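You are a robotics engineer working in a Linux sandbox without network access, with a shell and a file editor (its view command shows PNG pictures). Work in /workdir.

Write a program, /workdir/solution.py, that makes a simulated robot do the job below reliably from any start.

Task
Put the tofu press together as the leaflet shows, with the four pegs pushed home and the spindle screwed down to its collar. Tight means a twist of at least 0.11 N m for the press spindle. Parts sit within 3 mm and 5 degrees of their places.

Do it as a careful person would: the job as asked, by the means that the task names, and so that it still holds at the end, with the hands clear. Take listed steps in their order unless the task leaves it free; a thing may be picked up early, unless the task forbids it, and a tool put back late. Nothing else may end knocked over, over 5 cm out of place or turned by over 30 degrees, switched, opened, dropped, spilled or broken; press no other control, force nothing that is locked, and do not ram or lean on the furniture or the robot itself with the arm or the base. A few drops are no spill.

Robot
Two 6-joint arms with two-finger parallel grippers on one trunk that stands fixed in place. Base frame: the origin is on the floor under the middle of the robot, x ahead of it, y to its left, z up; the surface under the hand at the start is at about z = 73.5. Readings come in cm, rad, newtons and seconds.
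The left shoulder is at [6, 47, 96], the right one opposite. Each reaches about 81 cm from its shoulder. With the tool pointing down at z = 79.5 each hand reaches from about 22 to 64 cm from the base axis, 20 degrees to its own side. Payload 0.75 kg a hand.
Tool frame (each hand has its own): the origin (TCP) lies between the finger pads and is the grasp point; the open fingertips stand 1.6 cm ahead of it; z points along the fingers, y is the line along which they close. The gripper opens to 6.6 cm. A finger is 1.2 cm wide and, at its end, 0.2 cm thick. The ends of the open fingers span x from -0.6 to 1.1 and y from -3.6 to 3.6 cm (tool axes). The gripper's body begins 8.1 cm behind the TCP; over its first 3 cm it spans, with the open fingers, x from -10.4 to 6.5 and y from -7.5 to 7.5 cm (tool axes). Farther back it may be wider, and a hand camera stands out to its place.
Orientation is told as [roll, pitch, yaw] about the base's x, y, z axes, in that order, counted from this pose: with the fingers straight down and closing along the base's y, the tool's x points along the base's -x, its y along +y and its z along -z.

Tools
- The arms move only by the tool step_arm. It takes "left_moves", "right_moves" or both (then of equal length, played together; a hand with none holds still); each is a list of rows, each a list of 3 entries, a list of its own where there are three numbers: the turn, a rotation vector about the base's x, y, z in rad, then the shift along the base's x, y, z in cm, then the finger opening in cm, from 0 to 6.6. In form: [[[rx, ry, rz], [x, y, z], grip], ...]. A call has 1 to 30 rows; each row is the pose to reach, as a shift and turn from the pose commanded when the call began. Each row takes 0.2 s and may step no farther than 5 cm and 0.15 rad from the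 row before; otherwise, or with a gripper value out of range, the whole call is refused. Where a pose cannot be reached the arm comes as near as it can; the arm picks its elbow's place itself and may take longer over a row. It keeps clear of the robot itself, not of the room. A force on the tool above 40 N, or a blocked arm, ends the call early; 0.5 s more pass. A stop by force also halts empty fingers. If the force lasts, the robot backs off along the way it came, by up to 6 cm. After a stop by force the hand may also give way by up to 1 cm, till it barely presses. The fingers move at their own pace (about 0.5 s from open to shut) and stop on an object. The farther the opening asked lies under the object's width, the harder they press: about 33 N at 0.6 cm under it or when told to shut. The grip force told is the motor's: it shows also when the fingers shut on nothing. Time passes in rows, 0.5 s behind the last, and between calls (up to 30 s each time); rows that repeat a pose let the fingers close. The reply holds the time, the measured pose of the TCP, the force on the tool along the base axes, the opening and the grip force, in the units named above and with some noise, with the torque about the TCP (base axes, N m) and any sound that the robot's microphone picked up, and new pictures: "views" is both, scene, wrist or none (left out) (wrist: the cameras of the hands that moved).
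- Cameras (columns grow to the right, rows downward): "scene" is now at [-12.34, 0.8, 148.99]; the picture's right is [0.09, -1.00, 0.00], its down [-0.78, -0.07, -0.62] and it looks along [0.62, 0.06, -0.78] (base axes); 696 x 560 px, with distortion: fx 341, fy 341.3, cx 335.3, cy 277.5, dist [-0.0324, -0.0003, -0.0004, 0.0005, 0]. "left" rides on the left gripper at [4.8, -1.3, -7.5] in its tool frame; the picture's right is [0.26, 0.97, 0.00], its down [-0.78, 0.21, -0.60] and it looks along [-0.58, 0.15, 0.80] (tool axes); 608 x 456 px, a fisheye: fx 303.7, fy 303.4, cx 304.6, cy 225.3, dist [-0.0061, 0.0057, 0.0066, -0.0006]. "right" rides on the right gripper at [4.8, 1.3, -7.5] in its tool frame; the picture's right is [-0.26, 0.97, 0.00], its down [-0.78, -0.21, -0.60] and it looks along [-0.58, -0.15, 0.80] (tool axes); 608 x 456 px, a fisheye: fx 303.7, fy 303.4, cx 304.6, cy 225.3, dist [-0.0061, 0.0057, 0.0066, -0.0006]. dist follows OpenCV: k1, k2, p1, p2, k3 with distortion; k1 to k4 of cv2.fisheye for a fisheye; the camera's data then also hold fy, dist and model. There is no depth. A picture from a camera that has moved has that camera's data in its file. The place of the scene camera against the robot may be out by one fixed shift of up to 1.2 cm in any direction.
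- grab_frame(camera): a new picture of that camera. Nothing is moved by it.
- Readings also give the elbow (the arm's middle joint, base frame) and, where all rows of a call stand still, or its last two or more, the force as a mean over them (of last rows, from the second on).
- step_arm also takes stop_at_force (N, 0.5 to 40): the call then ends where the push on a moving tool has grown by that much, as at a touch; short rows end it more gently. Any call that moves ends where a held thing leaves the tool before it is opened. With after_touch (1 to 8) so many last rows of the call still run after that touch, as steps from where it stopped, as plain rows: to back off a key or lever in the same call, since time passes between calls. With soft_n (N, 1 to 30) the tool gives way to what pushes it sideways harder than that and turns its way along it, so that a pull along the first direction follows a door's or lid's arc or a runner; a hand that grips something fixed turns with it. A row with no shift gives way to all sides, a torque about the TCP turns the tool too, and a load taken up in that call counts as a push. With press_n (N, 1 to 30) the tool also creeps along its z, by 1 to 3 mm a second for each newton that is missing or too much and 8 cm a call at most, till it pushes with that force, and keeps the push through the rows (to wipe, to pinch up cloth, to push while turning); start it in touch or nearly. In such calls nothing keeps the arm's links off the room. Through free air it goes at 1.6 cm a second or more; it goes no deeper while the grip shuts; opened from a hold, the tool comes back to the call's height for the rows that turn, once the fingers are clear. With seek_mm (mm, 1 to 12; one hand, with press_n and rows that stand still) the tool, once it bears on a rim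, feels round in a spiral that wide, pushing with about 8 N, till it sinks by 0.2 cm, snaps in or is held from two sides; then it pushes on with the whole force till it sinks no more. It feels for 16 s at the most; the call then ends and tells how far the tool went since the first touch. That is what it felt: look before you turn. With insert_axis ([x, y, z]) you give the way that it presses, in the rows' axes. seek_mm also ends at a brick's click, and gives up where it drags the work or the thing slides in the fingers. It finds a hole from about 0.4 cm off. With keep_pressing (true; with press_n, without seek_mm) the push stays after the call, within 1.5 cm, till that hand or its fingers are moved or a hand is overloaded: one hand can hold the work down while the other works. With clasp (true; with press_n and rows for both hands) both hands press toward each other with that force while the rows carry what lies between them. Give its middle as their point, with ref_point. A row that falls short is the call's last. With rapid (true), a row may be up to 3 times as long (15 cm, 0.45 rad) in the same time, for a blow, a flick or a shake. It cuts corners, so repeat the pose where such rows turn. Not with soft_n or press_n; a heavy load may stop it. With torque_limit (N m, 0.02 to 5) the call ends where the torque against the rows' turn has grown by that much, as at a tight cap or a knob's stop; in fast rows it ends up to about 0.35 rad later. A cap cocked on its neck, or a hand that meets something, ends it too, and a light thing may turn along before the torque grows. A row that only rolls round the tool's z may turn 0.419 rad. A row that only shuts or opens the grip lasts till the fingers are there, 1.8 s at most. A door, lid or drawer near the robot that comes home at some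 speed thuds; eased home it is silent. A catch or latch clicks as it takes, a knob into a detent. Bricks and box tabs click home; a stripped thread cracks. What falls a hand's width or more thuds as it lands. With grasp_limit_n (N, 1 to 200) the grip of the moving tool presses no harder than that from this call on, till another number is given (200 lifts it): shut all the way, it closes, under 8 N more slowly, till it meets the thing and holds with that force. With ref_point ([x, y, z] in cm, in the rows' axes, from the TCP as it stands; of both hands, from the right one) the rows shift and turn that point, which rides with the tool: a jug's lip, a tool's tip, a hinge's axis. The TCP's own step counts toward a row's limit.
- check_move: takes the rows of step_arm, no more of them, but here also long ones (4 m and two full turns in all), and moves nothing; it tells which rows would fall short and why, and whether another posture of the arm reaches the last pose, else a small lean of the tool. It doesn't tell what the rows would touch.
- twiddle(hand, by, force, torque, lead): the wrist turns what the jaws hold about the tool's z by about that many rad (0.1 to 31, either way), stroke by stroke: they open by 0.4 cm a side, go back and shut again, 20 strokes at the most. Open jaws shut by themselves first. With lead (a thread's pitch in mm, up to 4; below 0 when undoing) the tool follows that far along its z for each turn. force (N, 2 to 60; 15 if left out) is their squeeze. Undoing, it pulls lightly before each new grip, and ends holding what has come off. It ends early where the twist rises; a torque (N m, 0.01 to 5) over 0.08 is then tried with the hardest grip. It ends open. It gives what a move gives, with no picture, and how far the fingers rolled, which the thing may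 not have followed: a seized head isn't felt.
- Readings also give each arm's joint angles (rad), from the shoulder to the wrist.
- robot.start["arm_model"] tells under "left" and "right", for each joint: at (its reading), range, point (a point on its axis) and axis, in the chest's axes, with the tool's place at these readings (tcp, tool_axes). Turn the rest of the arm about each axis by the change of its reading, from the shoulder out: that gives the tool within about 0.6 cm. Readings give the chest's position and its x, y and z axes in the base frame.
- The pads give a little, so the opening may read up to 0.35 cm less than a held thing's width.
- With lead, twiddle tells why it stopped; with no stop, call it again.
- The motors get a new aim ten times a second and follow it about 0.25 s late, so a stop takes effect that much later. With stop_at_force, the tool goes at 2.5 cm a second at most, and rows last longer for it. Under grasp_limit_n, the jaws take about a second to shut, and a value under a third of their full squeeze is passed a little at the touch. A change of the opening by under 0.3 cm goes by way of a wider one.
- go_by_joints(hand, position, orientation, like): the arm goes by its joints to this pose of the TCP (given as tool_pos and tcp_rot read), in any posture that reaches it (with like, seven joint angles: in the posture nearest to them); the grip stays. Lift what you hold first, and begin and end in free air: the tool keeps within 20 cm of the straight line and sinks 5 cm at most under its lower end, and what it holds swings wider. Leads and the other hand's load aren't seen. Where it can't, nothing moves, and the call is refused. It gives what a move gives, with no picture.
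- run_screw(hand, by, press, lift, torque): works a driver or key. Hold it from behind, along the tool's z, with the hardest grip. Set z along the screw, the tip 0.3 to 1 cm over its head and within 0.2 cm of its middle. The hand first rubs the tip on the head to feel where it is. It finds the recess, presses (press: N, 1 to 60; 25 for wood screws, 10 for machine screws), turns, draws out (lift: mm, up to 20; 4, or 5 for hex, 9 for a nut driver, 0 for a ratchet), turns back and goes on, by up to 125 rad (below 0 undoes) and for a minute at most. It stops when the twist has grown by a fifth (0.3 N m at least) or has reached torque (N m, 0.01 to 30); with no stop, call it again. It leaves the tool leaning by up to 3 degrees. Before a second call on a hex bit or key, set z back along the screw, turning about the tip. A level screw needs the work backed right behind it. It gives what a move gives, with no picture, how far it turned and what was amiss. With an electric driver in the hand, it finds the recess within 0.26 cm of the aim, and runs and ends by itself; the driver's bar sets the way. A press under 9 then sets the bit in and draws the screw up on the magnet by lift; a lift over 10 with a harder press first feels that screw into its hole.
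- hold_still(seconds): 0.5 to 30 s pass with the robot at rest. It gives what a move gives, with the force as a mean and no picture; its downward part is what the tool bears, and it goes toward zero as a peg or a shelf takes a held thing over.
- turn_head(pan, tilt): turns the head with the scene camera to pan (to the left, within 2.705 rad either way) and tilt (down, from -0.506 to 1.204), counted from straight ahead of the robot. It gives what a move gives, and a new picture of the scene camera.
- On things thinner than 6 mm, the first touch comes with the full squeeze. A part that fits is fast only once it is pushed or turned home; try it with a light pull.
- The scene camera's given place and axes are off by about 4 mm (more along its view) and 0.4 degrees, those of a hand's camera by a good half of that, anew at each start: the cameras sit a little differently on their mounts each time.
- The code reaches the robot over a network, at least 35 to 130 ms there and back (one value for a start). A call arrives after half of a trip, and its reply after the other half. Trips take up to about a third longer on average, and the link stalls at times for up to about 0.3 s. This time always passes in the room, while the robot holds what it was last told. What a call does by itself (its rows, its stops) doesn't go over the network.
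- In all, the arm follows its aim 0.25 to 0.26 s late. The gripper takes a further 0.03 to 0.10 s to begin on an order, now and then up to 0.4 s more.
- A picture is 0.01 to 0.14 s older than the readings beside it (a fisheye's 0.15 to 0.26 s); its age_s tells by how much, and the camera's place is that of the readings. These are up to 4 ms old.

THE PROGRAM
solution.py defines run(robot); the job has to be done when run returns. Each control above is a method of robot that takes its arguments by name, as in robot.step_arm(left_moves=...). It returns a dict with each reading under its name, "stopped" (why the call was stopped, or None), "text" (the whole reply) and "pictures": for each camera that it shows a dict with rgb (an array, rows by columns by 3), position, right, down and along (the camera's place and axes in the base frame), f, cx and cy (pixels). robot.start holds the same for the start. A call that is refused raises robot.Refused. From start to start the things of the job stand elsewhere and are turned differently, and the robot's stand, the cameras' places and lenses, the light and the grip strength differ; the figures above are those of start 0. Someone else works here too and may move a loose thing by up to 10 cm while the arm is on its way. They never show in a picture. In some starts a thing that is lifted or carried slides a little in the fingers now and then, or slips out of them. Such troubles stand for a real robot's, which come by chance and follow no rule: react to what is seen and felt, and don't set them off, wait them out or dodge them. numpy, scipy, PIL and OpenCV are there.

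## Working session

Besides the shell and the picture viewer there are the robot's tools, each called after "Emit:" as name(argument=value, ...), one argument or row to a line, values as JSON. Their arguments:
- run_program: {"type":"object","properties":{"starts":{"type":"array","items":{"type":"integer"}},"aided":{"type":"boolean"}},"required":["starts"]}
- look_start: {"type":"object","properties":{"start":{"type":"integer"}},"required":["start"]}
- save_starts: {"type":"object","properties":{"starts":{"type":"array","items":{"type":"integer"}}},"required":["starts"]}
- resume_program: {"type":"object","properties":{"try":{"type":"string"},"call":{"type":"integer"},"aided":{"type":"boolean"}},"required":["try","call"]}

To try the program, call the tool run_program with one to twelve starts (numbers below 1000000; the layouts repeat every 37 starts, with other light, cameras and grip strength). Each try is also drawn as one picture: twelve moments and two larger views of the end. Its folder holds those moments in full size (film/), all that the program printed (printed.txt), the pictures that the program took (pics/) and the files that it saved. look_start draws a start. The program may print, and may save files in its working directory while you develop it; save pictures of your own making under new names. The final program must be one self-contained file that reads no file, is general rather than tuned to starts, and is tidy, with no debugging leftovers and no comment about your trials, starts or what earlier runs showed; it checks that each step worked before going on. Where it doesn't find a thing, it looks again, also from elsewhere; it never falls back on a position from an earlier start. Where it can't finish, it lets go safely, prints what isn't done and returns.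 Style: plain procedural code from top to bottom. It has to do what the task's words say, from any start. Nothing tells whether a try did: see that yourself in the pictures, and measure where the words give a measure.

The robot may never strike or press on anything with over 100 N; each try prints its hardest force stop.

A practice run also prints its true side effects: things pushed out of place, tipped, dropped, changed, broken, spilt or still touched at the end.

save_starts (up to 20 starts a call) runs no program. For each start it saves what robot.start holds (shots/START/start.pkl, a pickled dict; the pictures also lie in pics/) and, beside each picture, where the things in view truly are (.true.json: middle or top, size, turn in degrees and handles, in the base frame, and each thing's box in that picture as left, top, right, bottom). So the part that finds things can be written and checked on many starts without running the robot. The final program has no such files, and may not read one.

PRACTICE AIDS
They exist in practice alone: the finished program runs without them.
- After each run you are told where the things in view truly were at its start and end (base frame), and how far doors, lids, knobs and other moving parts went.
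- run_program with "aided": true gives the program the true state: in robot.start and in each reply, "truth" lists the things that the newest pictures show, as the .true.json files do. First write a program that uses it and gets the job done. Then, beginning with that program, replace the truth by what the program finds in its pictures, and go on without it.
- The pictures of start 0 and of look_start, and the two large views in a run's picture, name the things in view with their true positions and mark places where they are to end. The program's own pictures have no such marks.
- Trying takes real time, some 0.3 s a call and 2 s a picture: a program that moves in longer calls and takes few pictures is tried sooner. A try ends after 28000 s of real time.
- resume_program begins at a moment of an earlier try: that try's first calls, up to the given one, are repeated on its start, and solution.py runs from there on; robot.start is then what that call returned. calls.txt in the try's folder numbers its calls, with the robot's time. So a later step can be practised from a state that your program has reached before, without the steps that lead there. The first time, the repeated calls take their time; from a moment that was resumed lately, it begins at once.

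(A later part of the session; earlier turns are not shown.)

```bash
cd /workdir && cat src/50_plan.py src/60_motion.py
```

```text
# ---------------------------------------------------------------- clearance and routes

FAR = 3.0
STANDOFF = 5.0
WIDE = 6.6
JOINT_PACE = np.array([1.5, 1.5, 1.3, 1.0, 1.0, 1.0])


def body_distance(name, points):
    """Signed distance from points, in a body's axes, to the body."""
    body, least = model(name), np.full(points.shape[:-1], 1e3)
    for into_solid, half, is_round in zip(inv(body["frames"]), body["half"], body["round"]):
        local = np.abs(at(into_solid, points))
        if is_round:
            local[..., X], local[..., Y] = norm(local[..., :2]), 0
        beyond = local - half
        least = np.minimum(least, norm(np.maximum(beyond, 0)) + np.minimum(beyond.max(-1), 0))
    return least


def balls_gap(centres, radii, others, other_radii):
    """Per ball, the gap to the nearest of the other balls."""
    squared = norm(centres)[..., None] ** 2 + norm(others) ** 2 - 2 * centres @ others.T
    return (np.sqrt(np.abs(squared)) - other_radii).min(-1) - radii


def clearance(hand, q, opening, skip=None, other=None, load=None):
    """The least gap, up to FAR, between an arm at many postures and the bodies.

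    One body may be skipped, the other arm may be taken in at given postures, and a load (a
    part's pose in the tool's axes) makes the skipped part ride along.
    """
    centres, radii = arm_balls(hand, q, opening)
    if load is not None:
        points = at(tool_pose(hand, q) @ load, model(skip)["points"][::4])
        centres, radii = np.concatenate([centres, points], -2), np.r_[radii, np.zeros(points.shape[-2])]
    radii = np.broadcast_to(radii, centres.shape[:-1])
    gap = np.minimum(FAR, np.maximum(centres[..., X] - 17, centres[..., Z] - 84) - radii)
    for name in bodies():
        if name != skip:
            local, edge = at(inv(pose_of(name)), centres), model(name)["points"]
            near = (norm(local - np.clip(local, edge.min(0), edge.max(0))) < radii + FAR) | (name == "mat")
            gap[near] = np.minimum(gap[near], body_distance(name, local[near]) - radii[near])
    for other_q in [] if other is None else other:
        others, other_radii = arm_balls(OTHER[hand], other_q, ARMS[OTHER[hand]]["width"])
        near = norm(centres - np.clip(centres, others.min(0), others.max(0))) < radii + FAR + 4
        gap[near] = np.minimum(gap[near], balls_gap(centres[near], radii[near], others, other_radii))
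    return gap.min(-1)


def room(hand, q, opening, other=None):
    """The clearance of a hand and what it holds, with the other arm where it stands."""
    name = held_by(hand)
    other = [posture(OTHER[hand])] if other is None else other
    return clearance(hand, q, opening, name, other, LOCAL[name] if name else None)


def route(hand, goal, opening):
    """Postures through which an arm gets clear of everything to a goal; None if none are found."""
    ends = np.array([posture(hand), goal])
    end_gaps = room(hand, ends, opening)

    def is_clear(q):
        away = 8 * norm((q[:, None] - ends) * JOINT_PACE)
        return room(hand, q, opening) > np.minimum(1.8, (np.minimum(end_gaps, 1.2) - 0.45 + away / 4).min(1))

    raised = joints_for(hand, shift(grid([0], [0], (4, 8, 14)))[:, None] @ tool_pose(hand, ends)).reshape(-1, 6)
    between = ends[0] + RANDOM.uniform(-0.1, 1.1, (60, 1)) * (ends[1] - ends[0])
    between += RANDOM.normal([0, -0.2, 0, 0, 0, 0], [0.15, 0.2, 0.25, 0.15, 0.25, 0.15], between.shape)
    nodes = np.clip(np.vstack([raised, ends - [0, 0.25, 0, 0, 0, 0], between]), JOINT_LOW, JOINT_HIGH)
    nodes = np.vstack([ends, nodes[is_clear(nodes)]])
    lengths, checked = norm((nodes[:, None] - nodes) * JOINT_PACE) + 0.1, set()
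    for _ in range(150):
        previous = dijkstra(lengths, indices=1, return_predecessors=True)[1]
        if previous[0] < 0:
            break
        path = [0]
        while path[-1] != 1:
            path.append(previous[path[-1]])
        for a, b in zip(path, path[1:]):
            if (a, b) not in checked and not is_clear(np.linspace(nodes[a], nodes[b], int(20 * lengths[a, b]))).all():
                lengths[a, b] = lengths[b, a] = np.inf
                break
            checked.add((a, b))
        else:
            return nodes[path]
    return None


# ---------------------------------------------------------------- grasps

PAD = (0.3, 0.0, 0.6)
# Per kind: the point between the pads, the axis along which they close, the width, and a penalty.
GRIPS = {
    "upright": [((0, 0, z), axis, 2 if axis == Y else 3 if z < SHOULDER_Z else 1.8, abs(z - 9) / 10)
                for z in (4.5, 8.5, 11.5, 15) for axis in (X, Y)],
    "slat": [((0, y, z), X, 4.6, y / 5 + z - 1.2) for y in (0, 1.4, 2.7) for z in (1.25, 1.5)],
    "long side": [((x, 0, 4.6), Y, 1.1, x / 8) for x in (0, 2.3, 4.6)] + [((2, 0.7, 3), Z, 6, 3)],
    "short side": [((x, 0, 4.8), Y, 1.1, x / 8) for x in (0, 2.3, 4.6)] + [((2, 0.7, 3), Z, 6, 3)],
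    "lid": [((x, 0, 4.1), Y, 2.8, x / 5) for x in (0, 1.9)] + [((0, 0, 4.2), X, 6, 1.5)]
           + [((4.9, 0, 0.55), Z, 1.1, 2), ((0, 3.4, 0.55), Z, 1.1, 2)],
    "beam": [((x, 0, 1.35), Y, 3.6, x * x / 30) for x in (0, 2.5, 5, 8)] + [((3, 0.6, 1.1), Z, 2.2, 2)],
    "block": [((0, 0, z), Y, 3.6, abs(z - 2.5)) for z in (1.8, 2.5, 3.0)],
    "peg": [((0, 0, z), Y, 1.6, z - 5.8) for z in (5.8, 6.15)] + [((0, 0, z), Y, 0.8, 0.5) for z in (1.2, 3.0)],
    "spindle": [((0, 0, 7.6), Y, KNOB_FLATS, 0), ((0, 0, 5.7), Y, 2.7, 0.7), ((0, 0, 2.4), Y, 1.5, 0.7)],
}


def grasps_of(name):
    """Tool poses in a part's axes, per symmetry and grasp, with each grasp's width and penalty."""
    rows = []
    for point, axis, width, penalty in GRIPS[PARTS[name]]:
        closing = shift(point) @ (turn(Z, -PI / 2), EYE, turn(X, PI / 2))[axis]
        tools = (closing @ turn(Y, np.arange(36) * PI / 18)[:, None] @ turns(2) @ inv(shift(PAD))).reshape(-1, 4, 4)
        centres, radii = hand_balls("left", width + 0.1)
        free = (body_distance(name, at(tools, centres)) > radii).all(1)
        rows += [(tool, width, penalty) for tool in tools[free]]
    tools, widths, penalties = (np.array(column) for column in zip(*rows))
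    return symmetries(name)[:, None] @ tools, widths, penalties


GRASPS = {kind: grasps_of(name) for name, kind in PARTS.items() if kind in GRIPS}


def strain(q):
    """A penalty for postures near a stretched elbow, a straight wrist or a joint limit."""
    near = np.maximum(0, JOINT_LOW + 0.35 - q) ** 2 + np.maximum(0, q - JOINT_HIGH + 0.2) ** 2
    return 25 * near.sum(-1) + 0.05 * (np.abs(q[..., 3]) + np.abs(q[..., 5]))


def holding_costs(hand, name, poses, tools, widths):
    """The cost of holding a part by each grasp through the poses, gripping or letting go at the first."""
    reach = np.array([pose @ tools for pose in poses] + [poses[0] @ tools @ shift((0, 0, -d)) for d in (2.5, STANDOFF)])
    q, costs = joints_for(hand, reach), np.full(tools.shape[:-2], np.inf)
    able = (leeway(q).min(0) > 0.04) & (np.ptp(q, axis=0).max(-1) < 2.6) & (reach[0, ..., Z, Z] < 0.4)
    if able.any():
        q, openings = q[:, able], np.broadcast_to(widths + 0.6, able.shape)[able]
        gaps = clearance(hand, q[0], openings, name)
        for some in q[1:]:
            free = gaps > 0.04
            gaps[free] = np.minimum(gaps[free], clearance(hand, some[free], openings[free], name))
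        costs[able] = np.where(gaps > 0.04, strain(q).max(0) + 0.25 / (np.abs(gaps) + 0.1), np.inf)
    return costs


def picking_costs(hand, name):
    tools, widths, penalties = GRASPS[PARTS[name]]
    return holding_costs(hand, name, [pose_of(name), shift((0, 0, 4)) @ pose_of(name)], tools, widths) + penalties


def placing_costs(hand, name, job, tools, widths):
    goal = goal_of(job)
    poses = [goal, goal @ shift((0, 0, job["hover"]))]
    if job["kind"] == "spindle":
        poses += [goal @ shift((0, 0, 2)) @ turn(Z, way * PI / 6) for way in BOTH]
    return holding_costs(hand, name, poses, tools, widths)


def jaw_opening(hand, name, tool, width):
    """The widest opening with which a hand can come to a grasp or leave it."""
    q = joints_for(hand, tool @ shift(grid([0], [0], (0, -1.5, -3, -STANDOFF))))
    openings = np.minimum(WIDE, width + np.array([3, 2.2, 1.6, 1.1, 0.7]))
    gaps = np.array([clearance(hand, q, opening, name, [posture(OTHER[hand])]).min() for opening in openings])
    return openings[np.argmax(gaps > min(0.5, gaps[-1] - 0.1))]


MEETINGS = (shift(grid((36, 44), (-10, 0, 10), (92, 100, 108)))[:, None]
            @ from_step(np.c_[np.zeros((150, 3)), Rotation.random(150, random_state=0).as_rotvec()])).reshape(-1, 4, 4)


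def plan_handover(name, giver, given, given_width, taken, taken_width):
    """The cost and the part's pose for passing it from one grasp to another."""
    taker, backs = OTHER[giver], shift(grid([0], [0], (0, -2.5, -STANDOFF)))
    (centres, radii), (others, other_radii) = hand_balls(giver, given_width + 0.9), hand_balls(taker, taken_width + 0.9)
    gap = min(balls_gap(at(given @ backs, centres), radii, at(taken, others), other_radii).min(),
              balls_gap(at(taken @ backs, others), other_radii, at(given, centres), radii).min())
    if gap > 0.25:
        giving = joints_for(giver, MEETINGS @ given)
        poses, giving = MEETINGS[leeway(giving) > 0.25], giving[leeway(giving) > 0.25]
        taking = joints_for(taker, poses @ taken)
        costs = strain(giving) + strain(taking) + poses[:, Z, 3] / 30 - 3 + np.abs(poses[:, Y, 3]) / 100
        for k in np.argsort(costs + 99 * (leeway(taking) < 0.25))[:25]:
            one, two = joints_for(giver, poses[k] @ given @ backs), joints_for(taker, poses[k] @ taken @ backs)
            if (leeway(np.vstack([one, two])).min() > 0.1
                    and clearance(giver, one, WIDE, name, load=inv(given)).min() > 2.5
                    and clearance(taker, two, WIDE, name).min() > 2.5):
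                return costs[k] + 0.5 / gap, poses[k]
    return np.inf, None


def best_handover(name, giver, given, widths, costs, taking_costs):
    """The cheapest pair of a giver's and a taker's grasp: cost, both their indices, and the part's pose."""
    tools, taken_widths, _ = GRASPS[PARTS[name]]
    facing = np.einsum("ai,sgi->asg", given[:, :3, Z], tools[..., :3, Z])
    apart = norm(given[:, None, None, :3, 3] - tools[..., :3, 3])
    rough = costs[:, None, None] + taking_costs + 99 * (facing > 0.05 * apart + 0.1)
    rough = rough + 0.5 * facing + 2 / (apart + 0.3) + RANDOM.uniform(0, 1, rough.shape)
    best, tried = (np.inf, None, None, None), 0
    for a, s, g in zip(*np.unravel_index(np.argsort(rough, axis=None)[:600], rough.shape)):
        if rough[a, s, g] > 90 or tried > 12:
            break
        cost, pose = plan_handover(name, giver, given[a], widths[a], tools[s, g], taken_widths[g])
        tried += cost < np.inf
        if cost + costs[a] + taking_costs[g] < best[0]:
            best = (cost + costs[a] + taking_costs[g], a, (s, g), pose)
    return best


def final_costs(hand, name, job):
    """Per grasp, the cost of placing a part with it."""
    tools, widths, penalties = GRASPS[PARTS[name]]
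    return placing_costs(hand, name, job, tools, widths).min(0) + penalties


def plan_pick(job, names):
    """The part to fetch for a job, the hand, its grasp and the grasp's width."""
    tools, widths, _ = GRASPS[job["kind"]]
    placing = {hand: final_costs(hand, names[0], job) for hand in HANDS}
    picking = {(name, hand): picking_costs(hand, name) for name in names for hand in HANDS}
    options = []
    for (name, hand), costs in picking.items():
        for total in (costs + placing[hand], costs + 30):
            options.append((total.min(), name, hand, np.unravel_index(total.argmin(), total.shape)))
    for (name, hand), costs in sorted(picking.items(), key=lambda item: item[1].min()):
        if costs.min() + placing[OTHER[hand]].min() + 3 < min(option[0] for option in options):
            order = np.argsort(costs + RANDOM.uniform(0, 1, costs.shape), axis=None)[:40]
            s, g = np.unravel_index(order, costs.shape)
            cost, a, _, _ = best_handover(name, hand, tools[s, g], widths[g], costs[s, g], placing[OTHER[hand]])
            if cost < np.inf:
                options.append((cost + 1.5, name, hand, (s[a], g[a])))
    cost, name, hand, (s, g) = min(options, key=lambda option: option[0])
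    if cost == np.inf:
        raise RuntimeError(f"no hand can grip the {job['kind']}")
    return name, hand, tools[s, g], widths[g]


# ---------------------------------------------------------------- viewpoints

def plan_view(hand, groups, distances, tilts, other=None, across=None):
    """A posture from which a hand's camera shows most of each group of points; None if there is none.

    The other arm may go through the given postures; a view square to the given lines is preferred.
    """
    centre = np.mean([group.mean(0) for group in groups], 0)
    heading, tilt, roll, distance = grid(np.arange(24) * PI / 12, tilts, np.arange(12) * PI / 6, distances).T
    views = (shift(centre) @ turn(Z, heading) @ turn(Y, PI - tilt) @ turn(Z, roll)
             @ shift(np.outer(distance, (0, 0, -1))) @ turn(X, -0.33))
    mount, now = LOCAL[hand + " camera"], posture(hand)
    q = joints_for(hand, views @ inv(mount))
    q = np.vstack([now, RANDOM.permutation(q[leeway(q) > 0.08])[:300]])
    q = q[room(hand, q, WIDE, other) > 2][:70]
    points, parts = np.vstack(groups), np.cumsum([len(group) for group in groups])[:-1]
    solids, other_now, scores = solids_in(EYE, bodies()), posture(OTHER[hand]), []
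    for candidate, view in zip(q, tool_pose(hand, q) @ mount):
        local = at(inv(view), points)
        rays, balls = unit(local), arms_before(hand, view, {hand: candidate, OTHER[hand]: other_now})
        depth = np.minimum(cast(dict(solids, frames=inv(view) @ solids["frames"]), rays)[0], arm_depth(balls, rays))
        shown = (depth > norm(local) - 0.1) & (np.abs(rays[:, :2]) < (0.8, 0.64)).all(1) & (rays[:, Z] > 0.55)
        shown = shown * np.minimum(1, min(distances) / norm(local)) ** 2
        score = np.prod([some.mean() + 0.02 for some in np.split(shown, parts)]) ** (1 / len(groups))
        for line in [] if across is None else across:
            score *= 0.3 + norm(np.cross(unit(centre - view[:3, 3]), unit(line)))
        scores.append(np.log(score) - 0.05 * norm(candidate - now) - 0.15 * (candidate != now).any())
    return q[np.argmax(scores)] if scores else None


# ---------------------------------------------------------------- moving

# A joint stands off its command by a sag, plus a band of friction against the way it last moved.
SAG = np.array([0, -0.010, -0.003, 0, -0.002, 0])
BAND = np.array([0.0045, 0.0125, 0.006, 0.003, 0.002, 0.005])


def begin_arms():
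    for arm in ARMS.values():
        arm.update(command=arm["read"] + SAG, sag=SAG.copy(), band=BAND.copy(), way=np.zeros(6), grip=WIDE)


def take_readings(reply):
    """Bring the estimate up to a reply's readings, and notice a part that has left a hand."""
    for hand, arm in ARMS.items():
        read = read_joints(reply, hand)
        wander(hand, 1.5 * norm((read - arm["read"]) * JOINT_PACE))
        arm.update(read=read, width=reply[hand + "_grip_width"])
    for hand, arm in ARMS.items():
        name = held_by(hand)
        if name and arm["width"] < max(0.2, arm["holding"] - 1):
            del PARENT[name]
            raise RuntimeError(f"the {PARTS[name]} has slipped out of the {hand} hand")


def rows_for(hand, commands):
    """The rows of one call through joint commands."""
    start, poses = tool_pose(hand, ARMS[hand]["command"]), tool_pose(hand, commands)
    turned = Rotation.from_matrix(poses[:, :3, :3] @ start[:3, :3].T).as_rotvec()
    return [[a, b, float(ARMS[hand]["grip"])] for a, b in zip(turned.tolist(), (poses - start)[:, :3, 3].tolist())]


def row_count(hand, start, end, stride, swing):
    """How many rows a straight move of the joints takes at a stride in cm and a swing in rad."""
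    poses = tool_pose(hand, np.linspace(start, end, 9))
    steps = to_step(inv(poses[:-1]) @ poses[1:])
    return int(8 * max(norm(steps[:, :3]).max() / stride, norm(steps[:, 3:]).max() / swing)) + 1


def follow(robot, hand, path, touching=False, **options):
    """Move an arm through postures, a row each, leading every joint by its sag and its friction."""
    arm = ARMS[hand]
    last, way, commands = arm["read"], arm["way"], [arm["command"]]
    for wanted in np.array(path) - posture(hand) + arm["read"]:
        way, last = np.where(np.abs(wanted - last) > 0.0004, np.sign(wanted - last), way), wanted
        command = np.clip(wanted + arm["sag"] + arm["band"] * way, JOINT_LOW - 0.08, JOINT_HIGH + 0.03)
        commands += list(np.linspace(commands[-1], command, row_count(hand, commands[-1], command, 4.7, 0.14) + 1)[1:])
    commands = np.array(commands[1:] + commands[-1:])
    short = norm(last - arm["read"]) < 0.15
    for first in range(0, len(commands), 30):
        some = commands[first:first + 30]
        reply = robot.step_arm(**{hand + "_moves": rows_for(hand, some)}, **options)
        arm["command"] = some[-1]
        if reply["stopped"] or "out of reach" in reply["text"]:
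            arm.update(command=read_joints(reply, hand), way=np.zeros(6))
        take_readings(reply)
        if reply["stopped"] and not options:
            raise RuntimeError(f"the {hand} arm was stopped: {reply['stopped']}")
    if not touching and not reply["stopped"]:
        surprise = arm["command"] - arm["read"] - arm["sag"] - arm["band"] * way
        widen = 0.15 * surprise * short * (way * arm["way"] < 0)
        arm.update(band=np.clip(arm["band"] + widen * way, BAND / 3, 2.5 * BAND), sag=arm["sag"] + 0.8 * surprise - widen)
    arm["way"] = way
    return reply


def glide(robot, hand, tool, stride=1.2, **options):
    """Move the tool straight to a pose."""
    start = pose_of(hand)
    step = to_step(inv(start) @ tool)
    count = int(max(norm(step[:3]), 10 * norm(step[3:])) / stride) + 1
    path = joints_for(hand, start @ from_step(np.outer(np.arange(1, count + 1) / count, step)))
    if leeway(path).min() < -0.07:
        raise RuntimeError(f"the {hand} arm cannot reach")
    return follow(robot, hand, path, **options)


def settle(robot, hand, tool, within, points=((0, 0, 1), (0, 0, -3), (0, 3, 0))):
    """Go to a pose, and correct until given points of the tool are read to be there."""
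    for _ in range(4):
        if norm(at(pose_of(hand), np.array(points)) - at(tool, np.array(points))).max() < within:
            break
        glide(robot, hand, tool)


def rest(robot, hands=HANDS, rows=1):
    still = {hand + "_moves": rows_for(hand, np.tile(ARMS[hand]["command"], (rows, 1))) for hand in hands}
    take_readings(robot.step_arm(**still))


def set_grip(robot, hand, opening):
    ARMS[hand]["grip"] = opening
    rest(robot, [hand], 2)


def parking(hand):
    return np.array([-0.25 * SIDE[hand], -0.5, 1.7, 0, 1.7, 0])


def travel(robot, hand, goal, opening=WIDE):
    """Take an arm to a posture by a clear route, sending the other away if it is in the way."""
    arm, other = ARMS[hand], OTHER[hand]
    size = arm["width"] if held_by(hand) else max(opening, arm["width"])
    crowded = not held_by(other) and room(hand, goal, size) < min(1.5, room(hand, goal, size, []))
    nodes = None if crowded else route(hand, goal, size)
    if nodes is None and not held_by(other) and norm(goal - parking(hand)) > 0:
        travel(robot, other, parking(other))
    for _ in range(2):
        nodes = route(hand, goal, size) if nodes is None else nodes
    if nodes is None:
        raise RuntimeError(f"the {hand} arm finds no clear way")
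    path = [nodes[0]]
    for node in nodes[1:]:
        path += list(np.linspace(path[-1], node, row_count(hand, path[-1], node, 3.9, 0.125) + 1)[1:])
    if not held_by(hand):
        arm["grip"] = opening
    follow(robot, hand, [0.65 * path[0] + 0.35 * path[1], *path[1:-1], 0.3 * path[-2] + 0.7 * path[-1], path[-1]])
```

```bash
cd /workdir && cat src/65_look.py src/70_task.py
```

```text
# ---------------------------------------------------------------- looking

SLIP = np.array([0.1, 0.01, 0.1, 0.003, 0.03, 0.003])
JOLT = np.array([0.1, 0.1, 0.1, 0.02, 0.02, 0.02])


def is_seen(quality, name):
    return name in quality and quality[name][0] > 10 and quality[name][1] > 0.5


def regain(name, pictures):
    """Find a part again that is not where it was thought to be."""
    pose, parent = pose_of(name), PARENT[name]
    if parent in HANDS:
        pad = pose_of(parent) @ shift(PAD)
        loosen(name, 3 * SLIP, pad)
        starts = pad @ from_step(RANDOM.normal(size=(16, 6)) * 5 * SLIP) @ inv(pad) @ pose
    else:
        spread = RESTING if parent == "mat" else 3 * JOLT
        loosen(name, spread, shift(pose[:3, 3]))
        starts = jiggle(np.tile(pose, (8, 1, 1)), spread)
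    if fit_from(pictures, name, [pose, *starts]) > 0.5:
        return True
    return parent == "mat" and find(name, pictures, True) and is_seen(fit(pictures, [name]), name)


def look(robot, cameras=HANDS):
    """Take pictures and correct the estimate by them; returns them and how well each body matched."""
    rest(robot)
    pictures = [prepare(robot.grab_frame(camera=camera)["pictures"][camera], camera) for camera in cameras]
    for hand in HANDS:
        wander(hand, 0.03)
        if held_by(hand):
            loosen(held_by(hand), SLIP, pose_of(hand) @ shift(PAD))
    for name in bodies()[1:]:
        loosen(name, JOLT / 12)
    before, changed = remember(), False
    quality = fit(pictures, bodies())
    for name in bodies()[1:]:
        if quality[name][0] > 20 and not is_seen(quality, name):
            fitted = remember()
            if regain(name, pictures):
                before[1][name], changed = LOCAL[name], True
                before[2][SLOTS[name], SLOTS[name]] += np.diag(np.square(2 * JOLT))
            else:
                restore(fitted)
    if changed:
        restore(before)
        quality = fit(pictures, bodies())
    return [pin(picture) for picture in pictures], quality


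def look_at(robot, hand, points, distance):
    """Look down on some points with a free hand."""
    q = plan_view(hand, [points], [distance, 1.2 * distance], (0.1, 0.35, 0.6, 0.85))
    if q is not None:
        travel(robot, hand, q)


def survey(robot, names, any_way):
    """Look the whole mat over, from above and with both hands, and find the named parts on it."""
    for hand in HANDS:
        travel(robot, hand, parking(hand))
    pictures = look(robot, ["scene"])[0]
    for hand, x, y in (("left", -10, 25), ("right", -12, -28), ("right", 8, -22), ("left", -4, 0)):
        patch = grid(np.linspace(-14, 14, 8), np.linspace(-18, 18, 10), [2]) + (x, y, 0)
        look_at(robot, hand, at(pose_of("mat"), patch), 36)
        pictures += look(robot, [hand])[0]
    for name in names:
        PARENT.pop(name, None)
    for name in names:
        if not find_in_rack(name, pictures) and not find(name, pictures, any_way):
            find(name, pictures, True)
    fit(pictures, bodies())


def get_bearings(robot):
    """Find the mat and the large parts with the scene camera, and both hands by those."""
    for hand in HANDS:
        start = posture(hand)
        above = start - [0, 0.2, 0, 0, 0, 0]
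        follow(robot, hand, [above, parking(hand)])
    for pan, tilt in ((0, 0.85), (0.15, 0.75), (-0.15, 0.95)):
        reply = robot.turn_head(pan=pan, tilt=tilt)
        take_readings(reply)
        for name in bodies():
            del PARENT[name]
        put("scene camera", None, stated_pose(reply["pictures"]["scene"]), [0.7] * 3 + [0.008] * 3)
        picture = prepare(reply["pictures"]["scene"], "scene")
        if find_mat(picture):
            for name in sorted(PARTS, reverse=True):
                find_in_rack(name, [picture])
            if find("bed", [picture]):
                break
    else:
        raise RuntimeError("the bed is not to be seen")
    for name in ("beam", "lid"):
        find(name, [picture])
    fit([picture], bodies())
    for hand in HANDS:
        look_at(robot, hand, at(pose_of("bed"), model("bed")["points"][::4]) + (0, 8 * SIDE[hand], 0), 42)
        rest(robot)
        find_hand(hand, prepare(robot.grab_frame(camera=hand)["pictures"][hand], hand))


# ---------------------------------------------------------------- the leaflet

def job(label, kind, seat, depth, hover, tips, guides=()):
    """One part to fit.

    It goes in along its own -z to its seat in the bed's axes, from a height (hover) through one
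    at which its tips meet their holes (depth). Guides are the earlier jobs whose parts it goes
    into or onto, one for each tip.
    """
    return dict(label=label, kind=kind, seat=seat, depth=depth, hover=hover, tips=np.array(tips, float), guides=guides)


def leaflet():
    ends, origin = (("left", -1), ("right", 1)), [(0, 0, 0)]
    jobs = [job(f"{end} upright", "upright", shift((a * SOCKET_X, 0, PLATE)), 3.6, 5.4, [(-1.5, 0, 0), (1.5, 0, 0)])
            for end, a in ends]
    jobs += [job(f"lower {end} peg", "peg", shift((a * SOCKET_X, PEG_SHANK - 1.84, PLATE + LOWER_HOLE)) @ turn(X, PI / 2),
                 PEG_SHANK, 6.2, origin) for end, a in ends]
    jobs += [job(f"{end} slat", "slat", shift((a * SLAT_X, 0, PLATE)), 1.05, 2.8, [(0, -2.2, 0), (0, 2.2, 0)])
             for end, a in ends]
    jobs += [job(f"{end} long side", "long side", shift((0, b * LONG_Y, PLATE)), 0.7, 3.2, [(-4.5, 0, 0), (4.5, 0, 0)])
             for end, b in (("far", 1), ("near", -1))]
    jobs += [job(f"{end} short side", "short side", shift((a * SHORT_X, 0, PLATE)) @ turn(Z, PI / 2), 3.0, 7.5,
                 [(-LONG_Y, 0, 1.5), (LONG_Y, 0, 1.5)], ("near long side", "far long side")) for end, a in ends]
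    jobs += [job("lid", "lid", shift((0, 0, PLATE + 1.6)), 4.4, 6.0, [(-5.8, 0, 0), (5.8, 0, 0)],
                 ("left short side", "right short side")),
             job("block", "block", shift((0, 0, PLATE + 5.8)), 1.0, 2.6, origin, ("lid",)),
             job("beam", "beam", shift((0, 0, PLATE + SHOULDER_Z)), 4.6, 6.2, [(-SOCKET_X, 0, 0), (SOCKET_X, 0, 0)],
                 ("left upright", "right upright"))]
    jobs += [job(f"upper {end} peg", "peg", shift((a * SOCKET_X, PEG_SHANK - 1.8, PLATE + UPPER_HOLE)) @ turn(X, PI / 2),
                 PEG_SHANK, 6.2, origin, (f"{end} upright",)) for end, a in ends]
    return jobs + [job("spindle", "spindle", shift((0, 0, PLATE + SHOULDER_Z + BEAM_TOP - COLLAR_Z)), COLLAR_Z, 6.7,
                       origin, ("beam",))]


JOBS = {entry["label"]: entry for entry in leaflet()}
FITTED = {}


def nearest_twin(name, pose):
    """Of the poses in which a part looks the same, the one nearest to how it is turned now."""
    twins = pose @ symmetries(name)
    return twins[np.argmax((twins[:, :3, :3] * pose_of(name)[:3, :3]).sum((1, 2)))]


def seat_of(job):
    """A job's seat in the base frame, with the bed's y pointing away from the robot."""
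    bed = pose_of("bed")
    return bed @ turn(Z, PI * (bed[X, Y] < 0)) @ job["seat"]


def goal_of(job):
    """A job's seat, shifted and turned by as much as its guides stand off theirs."""
    seat, tips, moved = seat_of(job), job["tips"], []
    for tip, label in zip(tips, job["guides"]):
        name = FITTED[label]
        moved.append(at(inv(seat) @ pose_of(name) @ inv(nearest_twin(name, seat_of(JOBS[label]))) @ seat, tip[None])[0])
    if not moved:
        return seat
    span = moved[-1] - moved[0]
    return seat @ shift(np.mean(moved - tips, 0) * [1, 1, len(moved) == 1]) @ turn(Z, np.arctan2(span[Y], span[X]))


def misfit(name, job):
    """How high a part stands over its goal, how far its tips are off sideways, and how far it leans."""
    error = inv(nearest_twin(name, goal_of(job))) @ pose_of(name)
    off = at(error, job["tips"]) - job["tips"]
    return off[:, Z].mean(), norm(off[:, :2]).max(), np.arccos(min(1, error[Z, Z]))


def is_home(name, job):
    height, aside, lean = misfit(name, job)
    return -0.5 < height < (COLLAR_Z - THREAD_Z + 0.5 if job["kind"] == "spindle" else 0.2) and aside < 0.3 and lean < 0.07


# ---------------------------------------------------------------- handling parts

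def grip(robot, hand, name, grasp, width):
    """Shut the fingers on a part and check that they have it."""
    set_grip(robot, hand, 0)
    pad = pose_of(hand) @ shift(PAD)
    loosen(name, [0.08, 0.3, 0.08, 0.1, 0.02, 0.1], pad)
    if not width - 0.6 < ARMS[hand]["width"] < width + 0.3:
        raise RuntimeError(f"the {hand} hand missed the {PARTS[name]}")
    ARMS[hand]["holding"] = width
    attach(name, hand)
    slid = to_step(LOCAL[name] @ grasp) * [1, 0, 1, 0, 1, 0]
    constrain(hand, name, grasp @ inv(from_step(slid)), [9, 0.04, 9, 0.015, 9, 0.015])


def take(robot, hand, name, grasp, width):
    """Come up to a part, make sure that it is still there, and grip it."""
    planned = pose_of(name) @ grasp
    cameras = HANDS if PARENT[name] in HANDS else [hand]
    travel(robot, hand, joints_for(hand, planned @ shift((0, 0, -STANDOFF))), jaw_opening(hand, name, planned, width))
    if not is_seen(look(robot, cameras)[1], name) and PARENT[name] not in HANDS:
        del PARENT[name]
        raise RuntimeError(f"the {PARTS[name]} is no longer where it was")
    moved = to_step(inv(planned) @ pose_of(name) @ grasp)
    if norm(moved[:3]) > 1.2 or norm(moved[3:]) > 0.25:
        raise RuntimeError(f"the {PARTS[name]} has moved")
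    settle(robot, hand, pose_of(name) @ grasp @ shift((0, 0, -3.3)), 0.2)
    settle(robot, hand, pose_of(name) @ grasp @ shift((0, 0, -0.6)), 0.3)
    look(robot, cameras)
    if norm(to_step(inv(pose_of(hand)) @ pose_of(name) @ grasp)[:3]) > 1.6:
        raise RuntimeError(f"the {PARTS[name]} has moved")
    settle(robot, hand, pose_of(name) @ grasp, 0.1)
    grip(robot, hand, name, grasp, width)


def back_off(robot, hand, name):
    """Open the fingers round a part and draw the hand back along them."""
    set_grip(robot, hand, jaw_opening(hand, name, pose_of(hand), ARMS[hand]["holding"]))
    glide(robot, hand, pose_of(hand) @ shift((0, 0, -STANDOFF)))


def lift(robot, hand):
    """Raise a hand straight up until it and its load are well clear."""
    tools = shift(grid([0], [0], np.arange(2, 13))) @ pose_of(hand)
    q = joints_for(hand, tools)
    gaps = np.minimum(2, room(hand, q, ARMS[hand]["width"])) - 9 * np.cumsum(leeway(q) < 0)
    glide(robot, hand, tools[np.argmax(gaps - 0.03 * np.arange(len(q)))])


def hand_over(robot, name, job):
    """Pass a part to the other hand, in a grasp that suits the job if there is one."""
    giver, (tools, widths, penalties) = PARENT[name], GRASPS[PARTS[name]]
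    costs = np.minimum(final_costs(OTHER[giver], name, job), penalties + 20)
    _, _, taken, pose = best_handover(name, giver, inv(LOCAL[name])[None], [ARMS[giver]["holding"]], np.zeros(1), costs)
    if pose is None:
        raise RuntimeError(f"the {PARTS[name]} cannot be handed over")
    travel(robot, giver, joints_for(giver, pose @ inv(LOCAL[name])))
    take(robot, OTHER[giver], name, tools[taken], widths[taken[1]])
    back_off(robot, giver, name)


def tool_at(name, job, height):
    """The tool's pose that holds a part at a height over its goal."""
    return nearest_twin(name, goal_of(job)) @ shift((0, 0, height)) @ inv(LOCAL[name])


def watch(robot, name, job):
    """Bring the free hand's camera to where it sees a part meet its place."""
    hand = PARENT[name]
    tips, mouth = at(pose_of(name), job["tips"]), at(goal_of(job), job["tips"] + (0, 0, job["depth"]))
    own = at(pose_of(name), model(name)["points"])
    press = np.vstack([at(pose_of(other), model(other)["points"]) for other in ["bed", *FITTED.values()]])
    groups = [points[np.argsort(norm(points - spot))[:count]] for points, spots, count in
              ((own, tips, 50), (press, mouth, 80)) for spot in spots]
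    seated = tool_at(name, job, 0)
    sweep = joints_for(hand, np.array([pose_of(hand), seated, seated @ shift((0, 0, -STANDOFF))]))
    lines = [mouth.mean(0) - pose_of(hand + " camera")[:3, 3]]
    q = plan_view(OTHER[hand], groups, (16, 20, 25, 32), (0.4, 0.65, 0.9, 1.15), sweep, lines)
    travel(robot, OTHER[hand], parking(OTHER[hand]) if q is None else q)


def line_up(robot, name, job):
    """Hold a part just over the mouth of its place, as exactly as the cameras can tell."""
    hand = PARENT[name]
    for _ in range(4):
        settle(robot, hand, tool_at(name, job, job["depth"] + 0.3), 0.05, at(LOCAL[name], job["tips"]))
        look(robot)
        if misfit(name, job)[1] < 0.05:
            break


def push_in(robot, name, job):
    """Lower a part in short steps until it is home or stops following."""
    hand, aim, looked = PARENT[name], misfit(name, job)[0], False
    floor = COLLAR_Z - THREAD_Z - 0.6 if job["kind"] == "spindle" else -0.3
    while aim > floor and misfit(name, job)[0] - aim < 0.6:
        aim = max(floor, aim - (0.8 if looked else 0.3))
        glide(robot, hand, tool_at(name, job, aim), 0.4, touching=True)
        if aim < job["depth"] - 0.5 and not looked:
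            looked = True
            loosen("bed", JOLT * FLAT)
            look(robot)
    loosen("bed", JOLT * FLAT)
    look(robot)
    return is_home(name, job)


def place(robot, name, job, goal):
    """Carry a part to its place, push it home and let go."""
    hand = PARENT[name]
    travel(robot, hand, joints_for(hand, goal @ shift((0, 0, job["hover"])) @ inv(LOCAL[name])))
    watch(robot, name, job)
    look(robot)
    for _ in range(4):
        line_up(robot, name, job)
        if push_in(robot, name, job):
            break
    else:
        raise RuntimeError(f"the {job['label']} does not go in")
    glide(robot, hand, pose_of(hand), touching=True)
    attach(name, "bed")
    back_off(robot, hand, name)
    loosen(name, JOLT)
    loosen("bed", JOLT * FLAT)
    look(robot)


def fit_part(robot, job):
    """Take a job's next step from how things stand; True once its part is seen to be home."""
    spare = [name for name in PARTS if PARTS[name] == job["kind"] and name not in FITTED.values()]
    known = [name for name in spare if name in PARENT]
    held = [name for name in known if PARENT[name] in HANDS]
    home = [name for name in known if name not in held and is_home(name, job)]
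    if home:
        FITTED[job["label"]] = home[0]
    elif held:
        name, hand = held[0], PARENT[held[0]]
        costs = placing_costs(hand, name, job, symmetries(name) @ inv(LOCAL[name]), ARMS[hand]["holding"])
        if costs.min() < np.inf:
            place(robot, name, job, goal_of(job) @ symmetries(name)[costs.argmin()])
        else:
            hand_over(robot, name, job)
    elif known:
        name, hand, grasp, width = plan_pick(job, known)
        take(robot, hand, name, grasp, width)
        lift(robot, hand)
    else:
        survey(robot, [name for name in PARTS if name not in PARENT], True)
    return bool(home)


def tighten(robot):
    return True


def run(robot):
    begin_estimate(robot.start)
    begin_arms()
    FITTED.clear()
    get_bearings(robot)
    survey(robot, [name for name in PARTS if name not in PARENT], False)
    assemble(robot)


def assemble(robot):
    for job in JOBS.values():
        if job["label"] not in FITTED and not do_job(robot, job):
            print("Not done:", job["label"])
            return


def do_job(robot, job):
    setbacks = 0
    for _ in range(20):
        try:
            if fit_part(robot, job):
                return True
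        except RuntimeError as setback:
            print(f"{job['label']}: {setback}")
            setbacks += 1
            if setbacks > 2:
                break
    return False
```

```bash
cd /workdir && cat src/45_search.py dev/tail.py dev/stub.py dev/stop1.py
```

```text
# ---------------------------------------------------------------- finding things by colour

FLAT = np.array([1, 1, 0, 0, 0, 1])
RESTING = np.array([0.6, 0.6, 0.04, 0.01, 0.01, 0.15])


def likeness(picture):
    """Per pixel and material, how well the colour suits, from 0 to 1."""
    red, green, blue = np.log(255 * picture["linear"] ** (1 / 2.2) + 6).transpose(2, 0, 1)
    colour = np.dstack([red - blue, red - green, green - 4.8])
    mat = (colour < (-0.27, -0.11, 1)).all(2) & (green > 4.1)
    if mat.sum() > 1500:
        colour -= np.median(colour[mat], 0) - COLOURS[BLUE]
    near = np.exp(-0.5 * norm((colour[:, :, None] - np.float32(COLOURS)) / np.float32([0.22, 0.1, 0.6])) ** 2)
    wood = np.clip((colour[..., :1] + colour[..., 1:2] - 0.1) / 0.2, 0, 1)
    suits = np.where(np.arange(len(COLOURS)) >= PALE, wood, 1 - wood) * (0.55 + 0.45 * near)
    suits[..., UNKNOWN] = 0.75
    return suits


def coarse_rays(picture):
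    """The rays through every third pixel."""
    height, width = picture["rgb"].shape[:2]
    pixels = grid(np.arange(1.0, height + 1, 3), np.arange(1.0, width + 1, 3))[:, None, ::-1].copy()
    lens = np.array([[picture["f"], 0, picture["cx"]], [0, picture["fy"], picture["cy"]], [0, 0, 1]])
    straighten = cv2.fisheye.undistortPoints if picture["model"] == "fisheye" else cv2.undistortPoints
    flat = straighten(pixels, lens, np.array(picture["dist"], float))[:, 0]
    return unit(np.c_[flat, np.ones(len(flat))])


def evidence(picture, names):
    """What the named bodies and the arms explain of a picture: depth and material per coarse ray."""
    if "suits" not in picture:
        rays = coarse_rays(picture)
        arms = np.concatenate([arm_depth(picture["balls"], some) for some in np.array_split(rays, 8)])
        picture.update(suits=likeness(picture), rays=rays, arms=arms)
    view = camera_pose(picture)
    depth, material = picture["arms"], np.full(len(picture["arms"]), UNKNOWN)
    if names:
        solids = solids_in(view, names)
        distance, face = cast(solids, picture["rays"])
        depth, material = np.minimum(depth, distance), np.where(distance < depth, solids["material"][face // 3], UNKNOWN)
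    return picture, inv(view), depth, material


def support(views, points, materials):
    """How much better the pictures are explained with these points, and how many of them they show."""
    gain = shown = 0
    for picture, into_camera, depth, explained in views:
        local = at(into_camera, points)
        pixels = project(picture, local)
        visible = in_frame(picture, local, pixels)
        column, row = np.moveaxis(np.rint(pixels * visible[..., None]).astype(int), -1, 0)
        ray = row // 3 * -(-picture["rgb"].shape[1] // 3) + column // 3
        visible &= norm(local) < depth[ray] + 0.3
        better = picture["suits"][row, column, materials] - picture["suits"][row, column, explained[ray]]
        gain, shown = gain + (better * visible).mean(-1), shown + visible.mean(-1)
    return gain, shown


def jiggle(poses, spread):
    """Poses moved at random along and about the base's axes."""
    centre = shift(poses[:, :3, 3])
    return centre @ from_step(RANDOM.normal(size=(len(poses), 6)) * spread) @ inv(centre) @ poses


def climb(score, poses, spread, rounds=4):
    """The best-scoring pose near the given ones."""
    for k in range(rounds):
        best = poses[np.argsort(-score(poses))[:8]]
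        poses = np.concatenate([best, jiggle(np.repeat(best, 12, 0), np.multiply(spread, 0.65 ** k))])
    return poses[np.argmax(score(poses))]


def resting_poses(name, any_way):
    """How a part may rest at the mat's origin: as laid out, or also as it may have fallen."""
    kind, body, poses = PARTS[name], model(name), []
    for rotation in KINDS[kind][2][:None if any_way or kind in ("block", "spindle") else 1]:
        middle = at(rotation, body["cloud"]).mean(0)
        poses.append(shift((-middle[X], -middle[Y], -at(rotation, body["points"])[:, Z].min())) @ rotation)
    if kind == "peg":
        poses.append(shift((0, 3.4, 1.7)) @ turn(X, PI / 2))
    return poses


def search(name, pictures, any_way=False):
    """The pose on the mat at which a part best explains what the others leave; None if none does."""
    body, mat = model(name), pose_of("mat")
    views = [evidence(picture, [other for other in bodies() if other != name]) for picture in pictures]

    def score(poses, count=160):
        return support(views, at(poses, body["cloud"][:count]), body["cloud_material"][:count])[0]

    spots, found = mat @ shift(grid(np.arange(-30, 32, 0.9), np.arange(-48, 49, 0.9), [0])), []
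    for rest in resting_poses(name, any_way):
        spun = at(turns(10) @ rest, body["cloud"][:10, None])[:, 0] * [0.4, 0.4, 1]
        likely = spots[np.argsort(-support(views, at(spots, spun), body["cloud_material"][:10])[0])[:200]]
        headings = turns(20)[:20 // min(KINDS[PARTS[name]][1], 20) if rest[Z, Z] > 0.99 else 20]
        poses = (likely[:, None] @ headings @ rest).reshape(-1, 4, 4)
        found.append(climb(score, poses[np.argsort(-score(poses, 30))[:100]], RESTING * FLAT))
    best = found[np.argmax(score(np.array(found)) * np.r_[1.15, np.ones(len(found) - 1)])]
    gain, shown = support(views, at(best, body["cloud"]), body["cloud_material"])
    if name in PARENT and gain < score(pose_of(name)) + 0.25:
        return None
    return best if gain > max(0.2, 0.3 * shown) else None


def fit_from(pictures, name, starts, shown=None):
    """Set a node to that of the starting poses from which its edges match best."""
    before, trials = remember(), []
    for pose in starts:
        LOCAL[name] = inv(pose_of(PARENT[name])) @ pose
        seen, share = fit(pictures, [shown or name], (9, 3))[shown or name]
        trials.append((share * seen / (seen + 4), LOCAL[name]))
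        restore(before)
    quality, LOCAL[name] = max(trials, key=lambda trial: trial[0])
    return quality


def find(name, pictures, any_way=False):
    """Search for a loose part and match its edges."""
    pose = search(name, pictures, any_way)
    if pose is None:
        return False
    exact = abs(pose[Z, Z]) > 0.99 and not PARTS[name].endswith("side")
    put(name, "mat", pose, RESTING + (0 if exact else np.array([0, 0, 0.2, 0.03, 0.03, 0])))
    spins = {"upright": turns(12)[:6], "spindle": turns(18)[:3]}.get(PARTS[name], [EYE])
    fit_from(pictures, name, pose @ spins)
    return True


def find_in_rack(name, pictures):
    """Look for a part in the free slots of its rack."""
    body, views = model(name), [evidence(picture, bodies()) for picture in pictures]
    for slot in RACK_SLOTS.get(PARTS[name], []):
        pose = pose_of("mat") @ slot
        gain, shown = support(views, at(pose, body["cloud"]), body["cloud_material"])
        if gain > 0.25 * shown and all(norm(pose_of(other)[:3, 3] - pose[:3, 3]) > 2 for other in bodies()):
            put(name, "mat", pose, [0.2, 0.1, 0.06, 0.015, 0.015, 0.02])
            return True
    return False


def find_mat(picture):
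    body, views = model("mat"), [evidence(picture, [])]
    points = grid(np.linspace(-27.5, 27.5, 18), np.linspace(-44.5, 44.5, 28), [0])
    poses = shift(grid(np.arange(40, 80, 3), np.arange(-24, 25, 3), [TABLE_HEIGHT - body["points"][:, Z].min()]))
    pose = climb(lambda some: support(views, at(some, points), BLUE)[0], poses, [2, 2, 0, 0, 0, 0.06], 6)
    put("mat", None, pose, [2, 2, 0.3, 0.002, 0.002, 0.03])
    return fit([picture], ["mat"], (14, 12, 6, 3))["mat"][1] > 0.4


def find_hand(hand, picture):
    """Learn how a hand's camera sits, by its fingers, and where the hand truly is, by the parts."""
    camera = hand + " camera"
    fit_from([picture], camera, jiggle(np.tile(pose_of(camera), (24, 1, 1)), [0.2] * 3 + [0] * 3), hand)
    fit([picture], [hand], (3,))
    _, into_camera, arms, unknown = evidence(picture, [])
    view, tool = camera_pose(picture), pose_of(hand)
    solids = solids_in(view, bodies())
    depth, face = cast(solids, picture["rays"])
    materials = solids["material"][face // 3]
    wooden = np.nonzero(face // 3 >= len(model("mat")["half"]))[0]
    k = np.concatenate([RANDOM.permutation(group)[:300] for group in (wooden, np.nonzero(materials == BLUE)[0])])
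    points = at(view, picture["rays"][k] * depth[k, None])
    views = [(picture, into_camera, arms, unknown)]

    def score(poses):
        gain, shown = support(views, at(tool @ inv(poses), points), materials[k])
        return (gain - 0.02) / (shown + 0.03)

    spread = np.array([0.7] * 3 + [0.05] * 3)
    best = climb(score, jiggle(np.tile(tool, (1200, 1, 1)), spread), spread / 2, 6)
    constrain(hand, "mat", inv(pose_of("mat")) @ best, [0.7] * 3 + [0.015] * 3)
    fit([picture], bodies(), (16, 12, 6, 3))


def pin(picture):
    """Fix a picture's camera to the mat, so that it can be used after the camera has moved on."""
    picture.update(offset=inv(pose_of("mat")) @ camera_pose(picture), node="mat")
    return picture


# ================= DEV ONLY =================
import pickle, time, traceback, copy, os, sys, builtins
cv2.setNumThreads(1)
np.set_printoptions(precision=2, suppress=True, linewidth=200)
DEV = dict(n=0, t=0, job=None, pics=0, truth={}, resume=None, stop=None)
def dlog(*a):
    with open('log.txt', 'a') as f: builtins.print(f"{DEV['n']:4d} {DEV['t']:6.1f}", *a, file=f)
def ddump(fn, o):
    with open(fn, 'ab') as f: pickle.dump(o, f)
def print(*a):
    dlog('PRINT', *a)
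    if 'ot done' in str(a[0]): builtins.print(*a)
def dstate():
    p, l, c = remember()
    return dict(parent=p, local=l, cov=c, arms=copy.deepcopy(ARMS), fitted=dict(FITTED), n=DEV['n'], job=DEV['job'])
class Spy:
    def __init__(s, r): s.r = r; s.start = r.start; s.Refused = r.Refused
    def __getattr__(s, k):
        def call(**kw):
            o = getattr(s.r, k)(**kw); DEV['n'] += 1; DEV['t'] = o.get('t', DEV['t'])
            ddump('calls.pkl', dict(n=DEV['n'], k=k, kw=kw, who=sys._getframe(1).f_code.co_name, arms=copy.deepcopy(ARMS), r={a: b for a, b in o.items() if a != 'pictures'}))
            for c, p in (o.get('pictures') or {}).items():
                os.makedirs('p', exist_ok=True)
                pickle.dump(dict(cam=c, pic=dict(p, rgb=cv2.imencode('.jpg', p['rgb'][:, :, ::-1], [1, 96, cv2.IMWRITE_JPEG_SAMPLING_FACTOR, cv2.IMWRITE_JPEG_SAMPLING_FACTOR_444])[1]), state=dstate(), truth=o.get('truth')), open(f"p/{DEV['n']:04d}.pkl", 'wb'))
            for l in o.get('text', '').split('\n'):
                if 'stops so far' not in l and any(w in l.lower() for w in ('sound', 'heard', 'micro', 'reach', 'stop', 'short', 'clear')): dlog('TEXT', l[:300])
            return o
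        return call
def _wrap(name, after):
    f = globals()[name]
    def g(*a, **k):
        t = time.process_time(); o = f(*a, **k); after(o, time.process_time() - t, *a, **k); return o
    globals()[name] = g
def _mis():
    j = JOBS.get(DEV['job']); o = ''
    for n in PARTS:
        if j and n in PARENT and 'bed' in PARENT and PARTS[n] == j['kind'] and PARENT[n] != 'mat' and (n not in FITTED.values() or n == 'spindle'):
            e = to_step(inv(nearest_twin(n, goal_of(j))) @ pose_of(n))
            if norm(e[:3]) < 12: o += f" mis{e[:3]}{np.degrees(e[3:]).round(1)}"
    return o
def _follow(o, t, robot, hand, path, touching=False, **k):
    e = pose_of(hand)[:3, 3] - tool_pose(hand, np.array(path[-1]))[:3, 3]; f = sys._getframe(2)
    dlog(f"{f.f_back.f_code.co_name}.{f.f_code.co_name} {hand[0]} n{len(path)} e{e} F{o[hand + '_force']} M{o[hand + '_ft_torque']} w{o[hand + '_grip_width']}" + _mis())
def _look(o, t, robot, *a, **k):
    q = o[1]; j = JOBS.get(DEV['job'])
    dlog('LOOK', ''.join(p['camera'][0] for p in o[0]), f'{t:.1f}s', ' '.join(f"{n}:{a:.0f}/{b:.2f}" for n, (a, b) in q.items() if a > 8 and (b < .55 or n == 'bed' or j and PARTS.get(n) == j['kind'])), 'bed', to_step(LOCAL['bed'])[[0, 1, 5]] * [1, 1, 57.3] if 'bed' in PARENT else '', _mis())
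_wrap('follow', _follow); _wrap('look', _look)
_wrap('regain', lambda o, t, name, *a: dlog('REGAIN', name, o))
_wrap('grip', lambda o, t, robot, hand, name, grasp, width, *a: dlog('GRIP', hand, name, 'w', ARMS[hand]['width'], width, 'at', grasp[:3, 3], 'z', grasp[:3, 2], 'tilt', int(np.degrees(np.arccos(-pose_of(hand)[2, 2]))), 'off', to_step(LOCAL[name] @ grasp)))
_wrap('survey', lambda o, t, *a: dlog('SURVEY', f'{t:.1f}s', {n: pose_of(n)[:3, 3].round(1).tolist() + [round(float(pose_of(n)[2, 2]), 1)] for n in bodies()}, [LOCAL[h + ' joints'] * 1000 for h in HANDS]))
_do_job, _run = do_job, run
def do_job(robot, job):
    if job['label'] == DEV['stop']: raise SystemError('stop')
    DEV['job'] = job['label']; dlog('JOB', job['label']); pickle.dump(dict(dstate(), t=DEV['t']), open(f"ck_{DEV['n']}.pkl", 'wb'))
    return _do_job(robot, job)
def run(robot):
    spy = Spy(robot); t0 = time.time()
    try:
        if robot.start['t'] > 1:
            import glob
            cks = [pickle.load(open(f, 'rb')) for f in glob.glob('/workdir/dev/resume/*.pkl')]
            s = min(cks, key=lambda s: sum(norm(s['arms'][h]['read'] - read_joints(robot.start, h)) for h in HANDS))
            restore((s['parent'], s['local'], s['cov'])); FITTED.update(s['fitted']); DEV['n'] = s['n']
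            for h in HANDS: ARMS[h].update(s['arms'][h])
            (DEV['resume'] or assemble)(spy)
        else: _run(spy)
    except Exception:
        dlog(traceback.format_exc()); builtins.print(traceback.format_exc()[-150:])
    pickle.dump(dstate(), open('end.pkl', 'wb'))
    dlog('END', len(FITTED), f'wall {time.time() - t0:.0f} cpu {time.process_time():.0f}')
"""kinematic stub with perfect perception: tests planning only"""
from dv import *
import sys
class Robot:
    Refused=ValueError
    def __init__(s,st):
        s.start=st;s.T={h:tool_pose(h,read_joints(st,h)+SAG) for h in HANDS};s.q={h:read_joints(st,h) for h in HANDS};s.w={h:6.6 for h in HANDS};s.t=0;s.n=0;s.obj={h:0 for h in HANDS}
    def reply(s):
        r=dict(stopped=None,text='',t=s.t)
        for h in HANDS:
            T=tool_pose(h,s.q[h]);r[h+'_tool_pos']=T[:3,3];r[h+'_tcp_rot']=Rotation.from_matrix((T@turn(Y,PI))[:3,:3]).as_euler('xyz');r[h+'_grip_width']=s.w[h];r[h+'_ft_torque']=[0,0,0];r[h+'_force']=[0,0,0]
        return r
    def step_arm(s,**k):
        for h in HANDS:
            rows=k.get(h+'_moves')
            if not rows: continue
            assert len(rows)<=30;T0=s.T[h]
            for a,b,g in rows:
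                T=shift(T0[:3,3]+b);T[:3,:3]=Rotation.from_rotvec(a).as_matrix()@T0[:3,:3];d=to_step(inv(s.T[h])@T);assert norm(d[:3])<5 and norm(d[3:])<.15,d
                s.T[h]=T;c=joints_for(h,T)-SAG;s.q[h]=np.clip(s.q[h],c-BAND,c+BAND);s.w[h]=g if g>0 else s.obj[h]
            n=len(rows)
        s.t+=.2*n+.6;s.n+=1
        return s.reply()
LOG=[]
def look(robot,cameras=HANDS,*a,**k): robot.t+=.9;robot.pics+=len(cameras);return [],{n:(99,.9) for n in bodies()}
sol.look=look
g0=sol.grip
def grip(robot,hand,name,grasp,width,*a):
    robot.obj[hand]=width;g0(robot,hand,name,grasp,width,*a);LOG.append(hand[0].upper()+'%d'%np.degrees(np.arccos(-pose_of(hand)[2,2])))
sol.grip=grip
b0=sol.back_off
def back_off(robot,hand,name,*a):
    if PARENT[name]=='bed':
        q=posture(hand);LOG.append('>%d'%np.degrees(np.arccos(-pose_of(hand)[2,2]))+('!%.1f'%strain(q) if strain(q)>1 else ''))
    b0(robot,hand,name,*a)
    if PARENT[name]=='bed': LOCAL[name]=LOCAL[name]@shift((0,0,.3))
sol.back_off=back_off
SP=pickle.load(open('/workdir/dev/spindles.pkl','rb')) if os.path.exists('/workdir/dev/spindles.pkl') else {}
def setup(s):
    st=pickle.load(open(f'/workdir/shots/{s}/start.pkl','rb'));r=Robot(st);r.pics=0;tr=truth(s)
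    begin_estimate(st);begin_arms();FITTED.clear()
    for n,T in tr.items(): put(n,None if n=='mat' else 'mat',T,JOLT)
    rng=np.random.default_rng(s)
    for n in PARTS:
        while n not in PARENT:
            p=at(tr['mat'],rng.uniform((-22,-42,0),(14,-2,0))[None])
            if all(body_distance(m,at(inv(pose_of(m)),p+(0,0,2.5)))[0]>(2.4 if m=='mat' else 4) for m in bodies()): put(n,'mat',shift(p[0])@turn(Z,rng.uniform(0,6)),JOLT)
    for h in HANDS: follow(r,h,[parking(h)])
    return r
if __name__=='__main__':
  for s in map(int,sys.argv[1:]):
    r=setup(s);t=time.time();LOG.clear()
    for j in JOBS.values():
        LOG.append(' '+j['kind'][:3]+':')
        if not do_job(r,j): LOG.append('FAIL');break
    print(s,f'cpu{time.time()-t:.0f} t{r.t:.0f} p{r.pics}',''.join(LOG),flush=True)
DEV['stop']='far long side'
```

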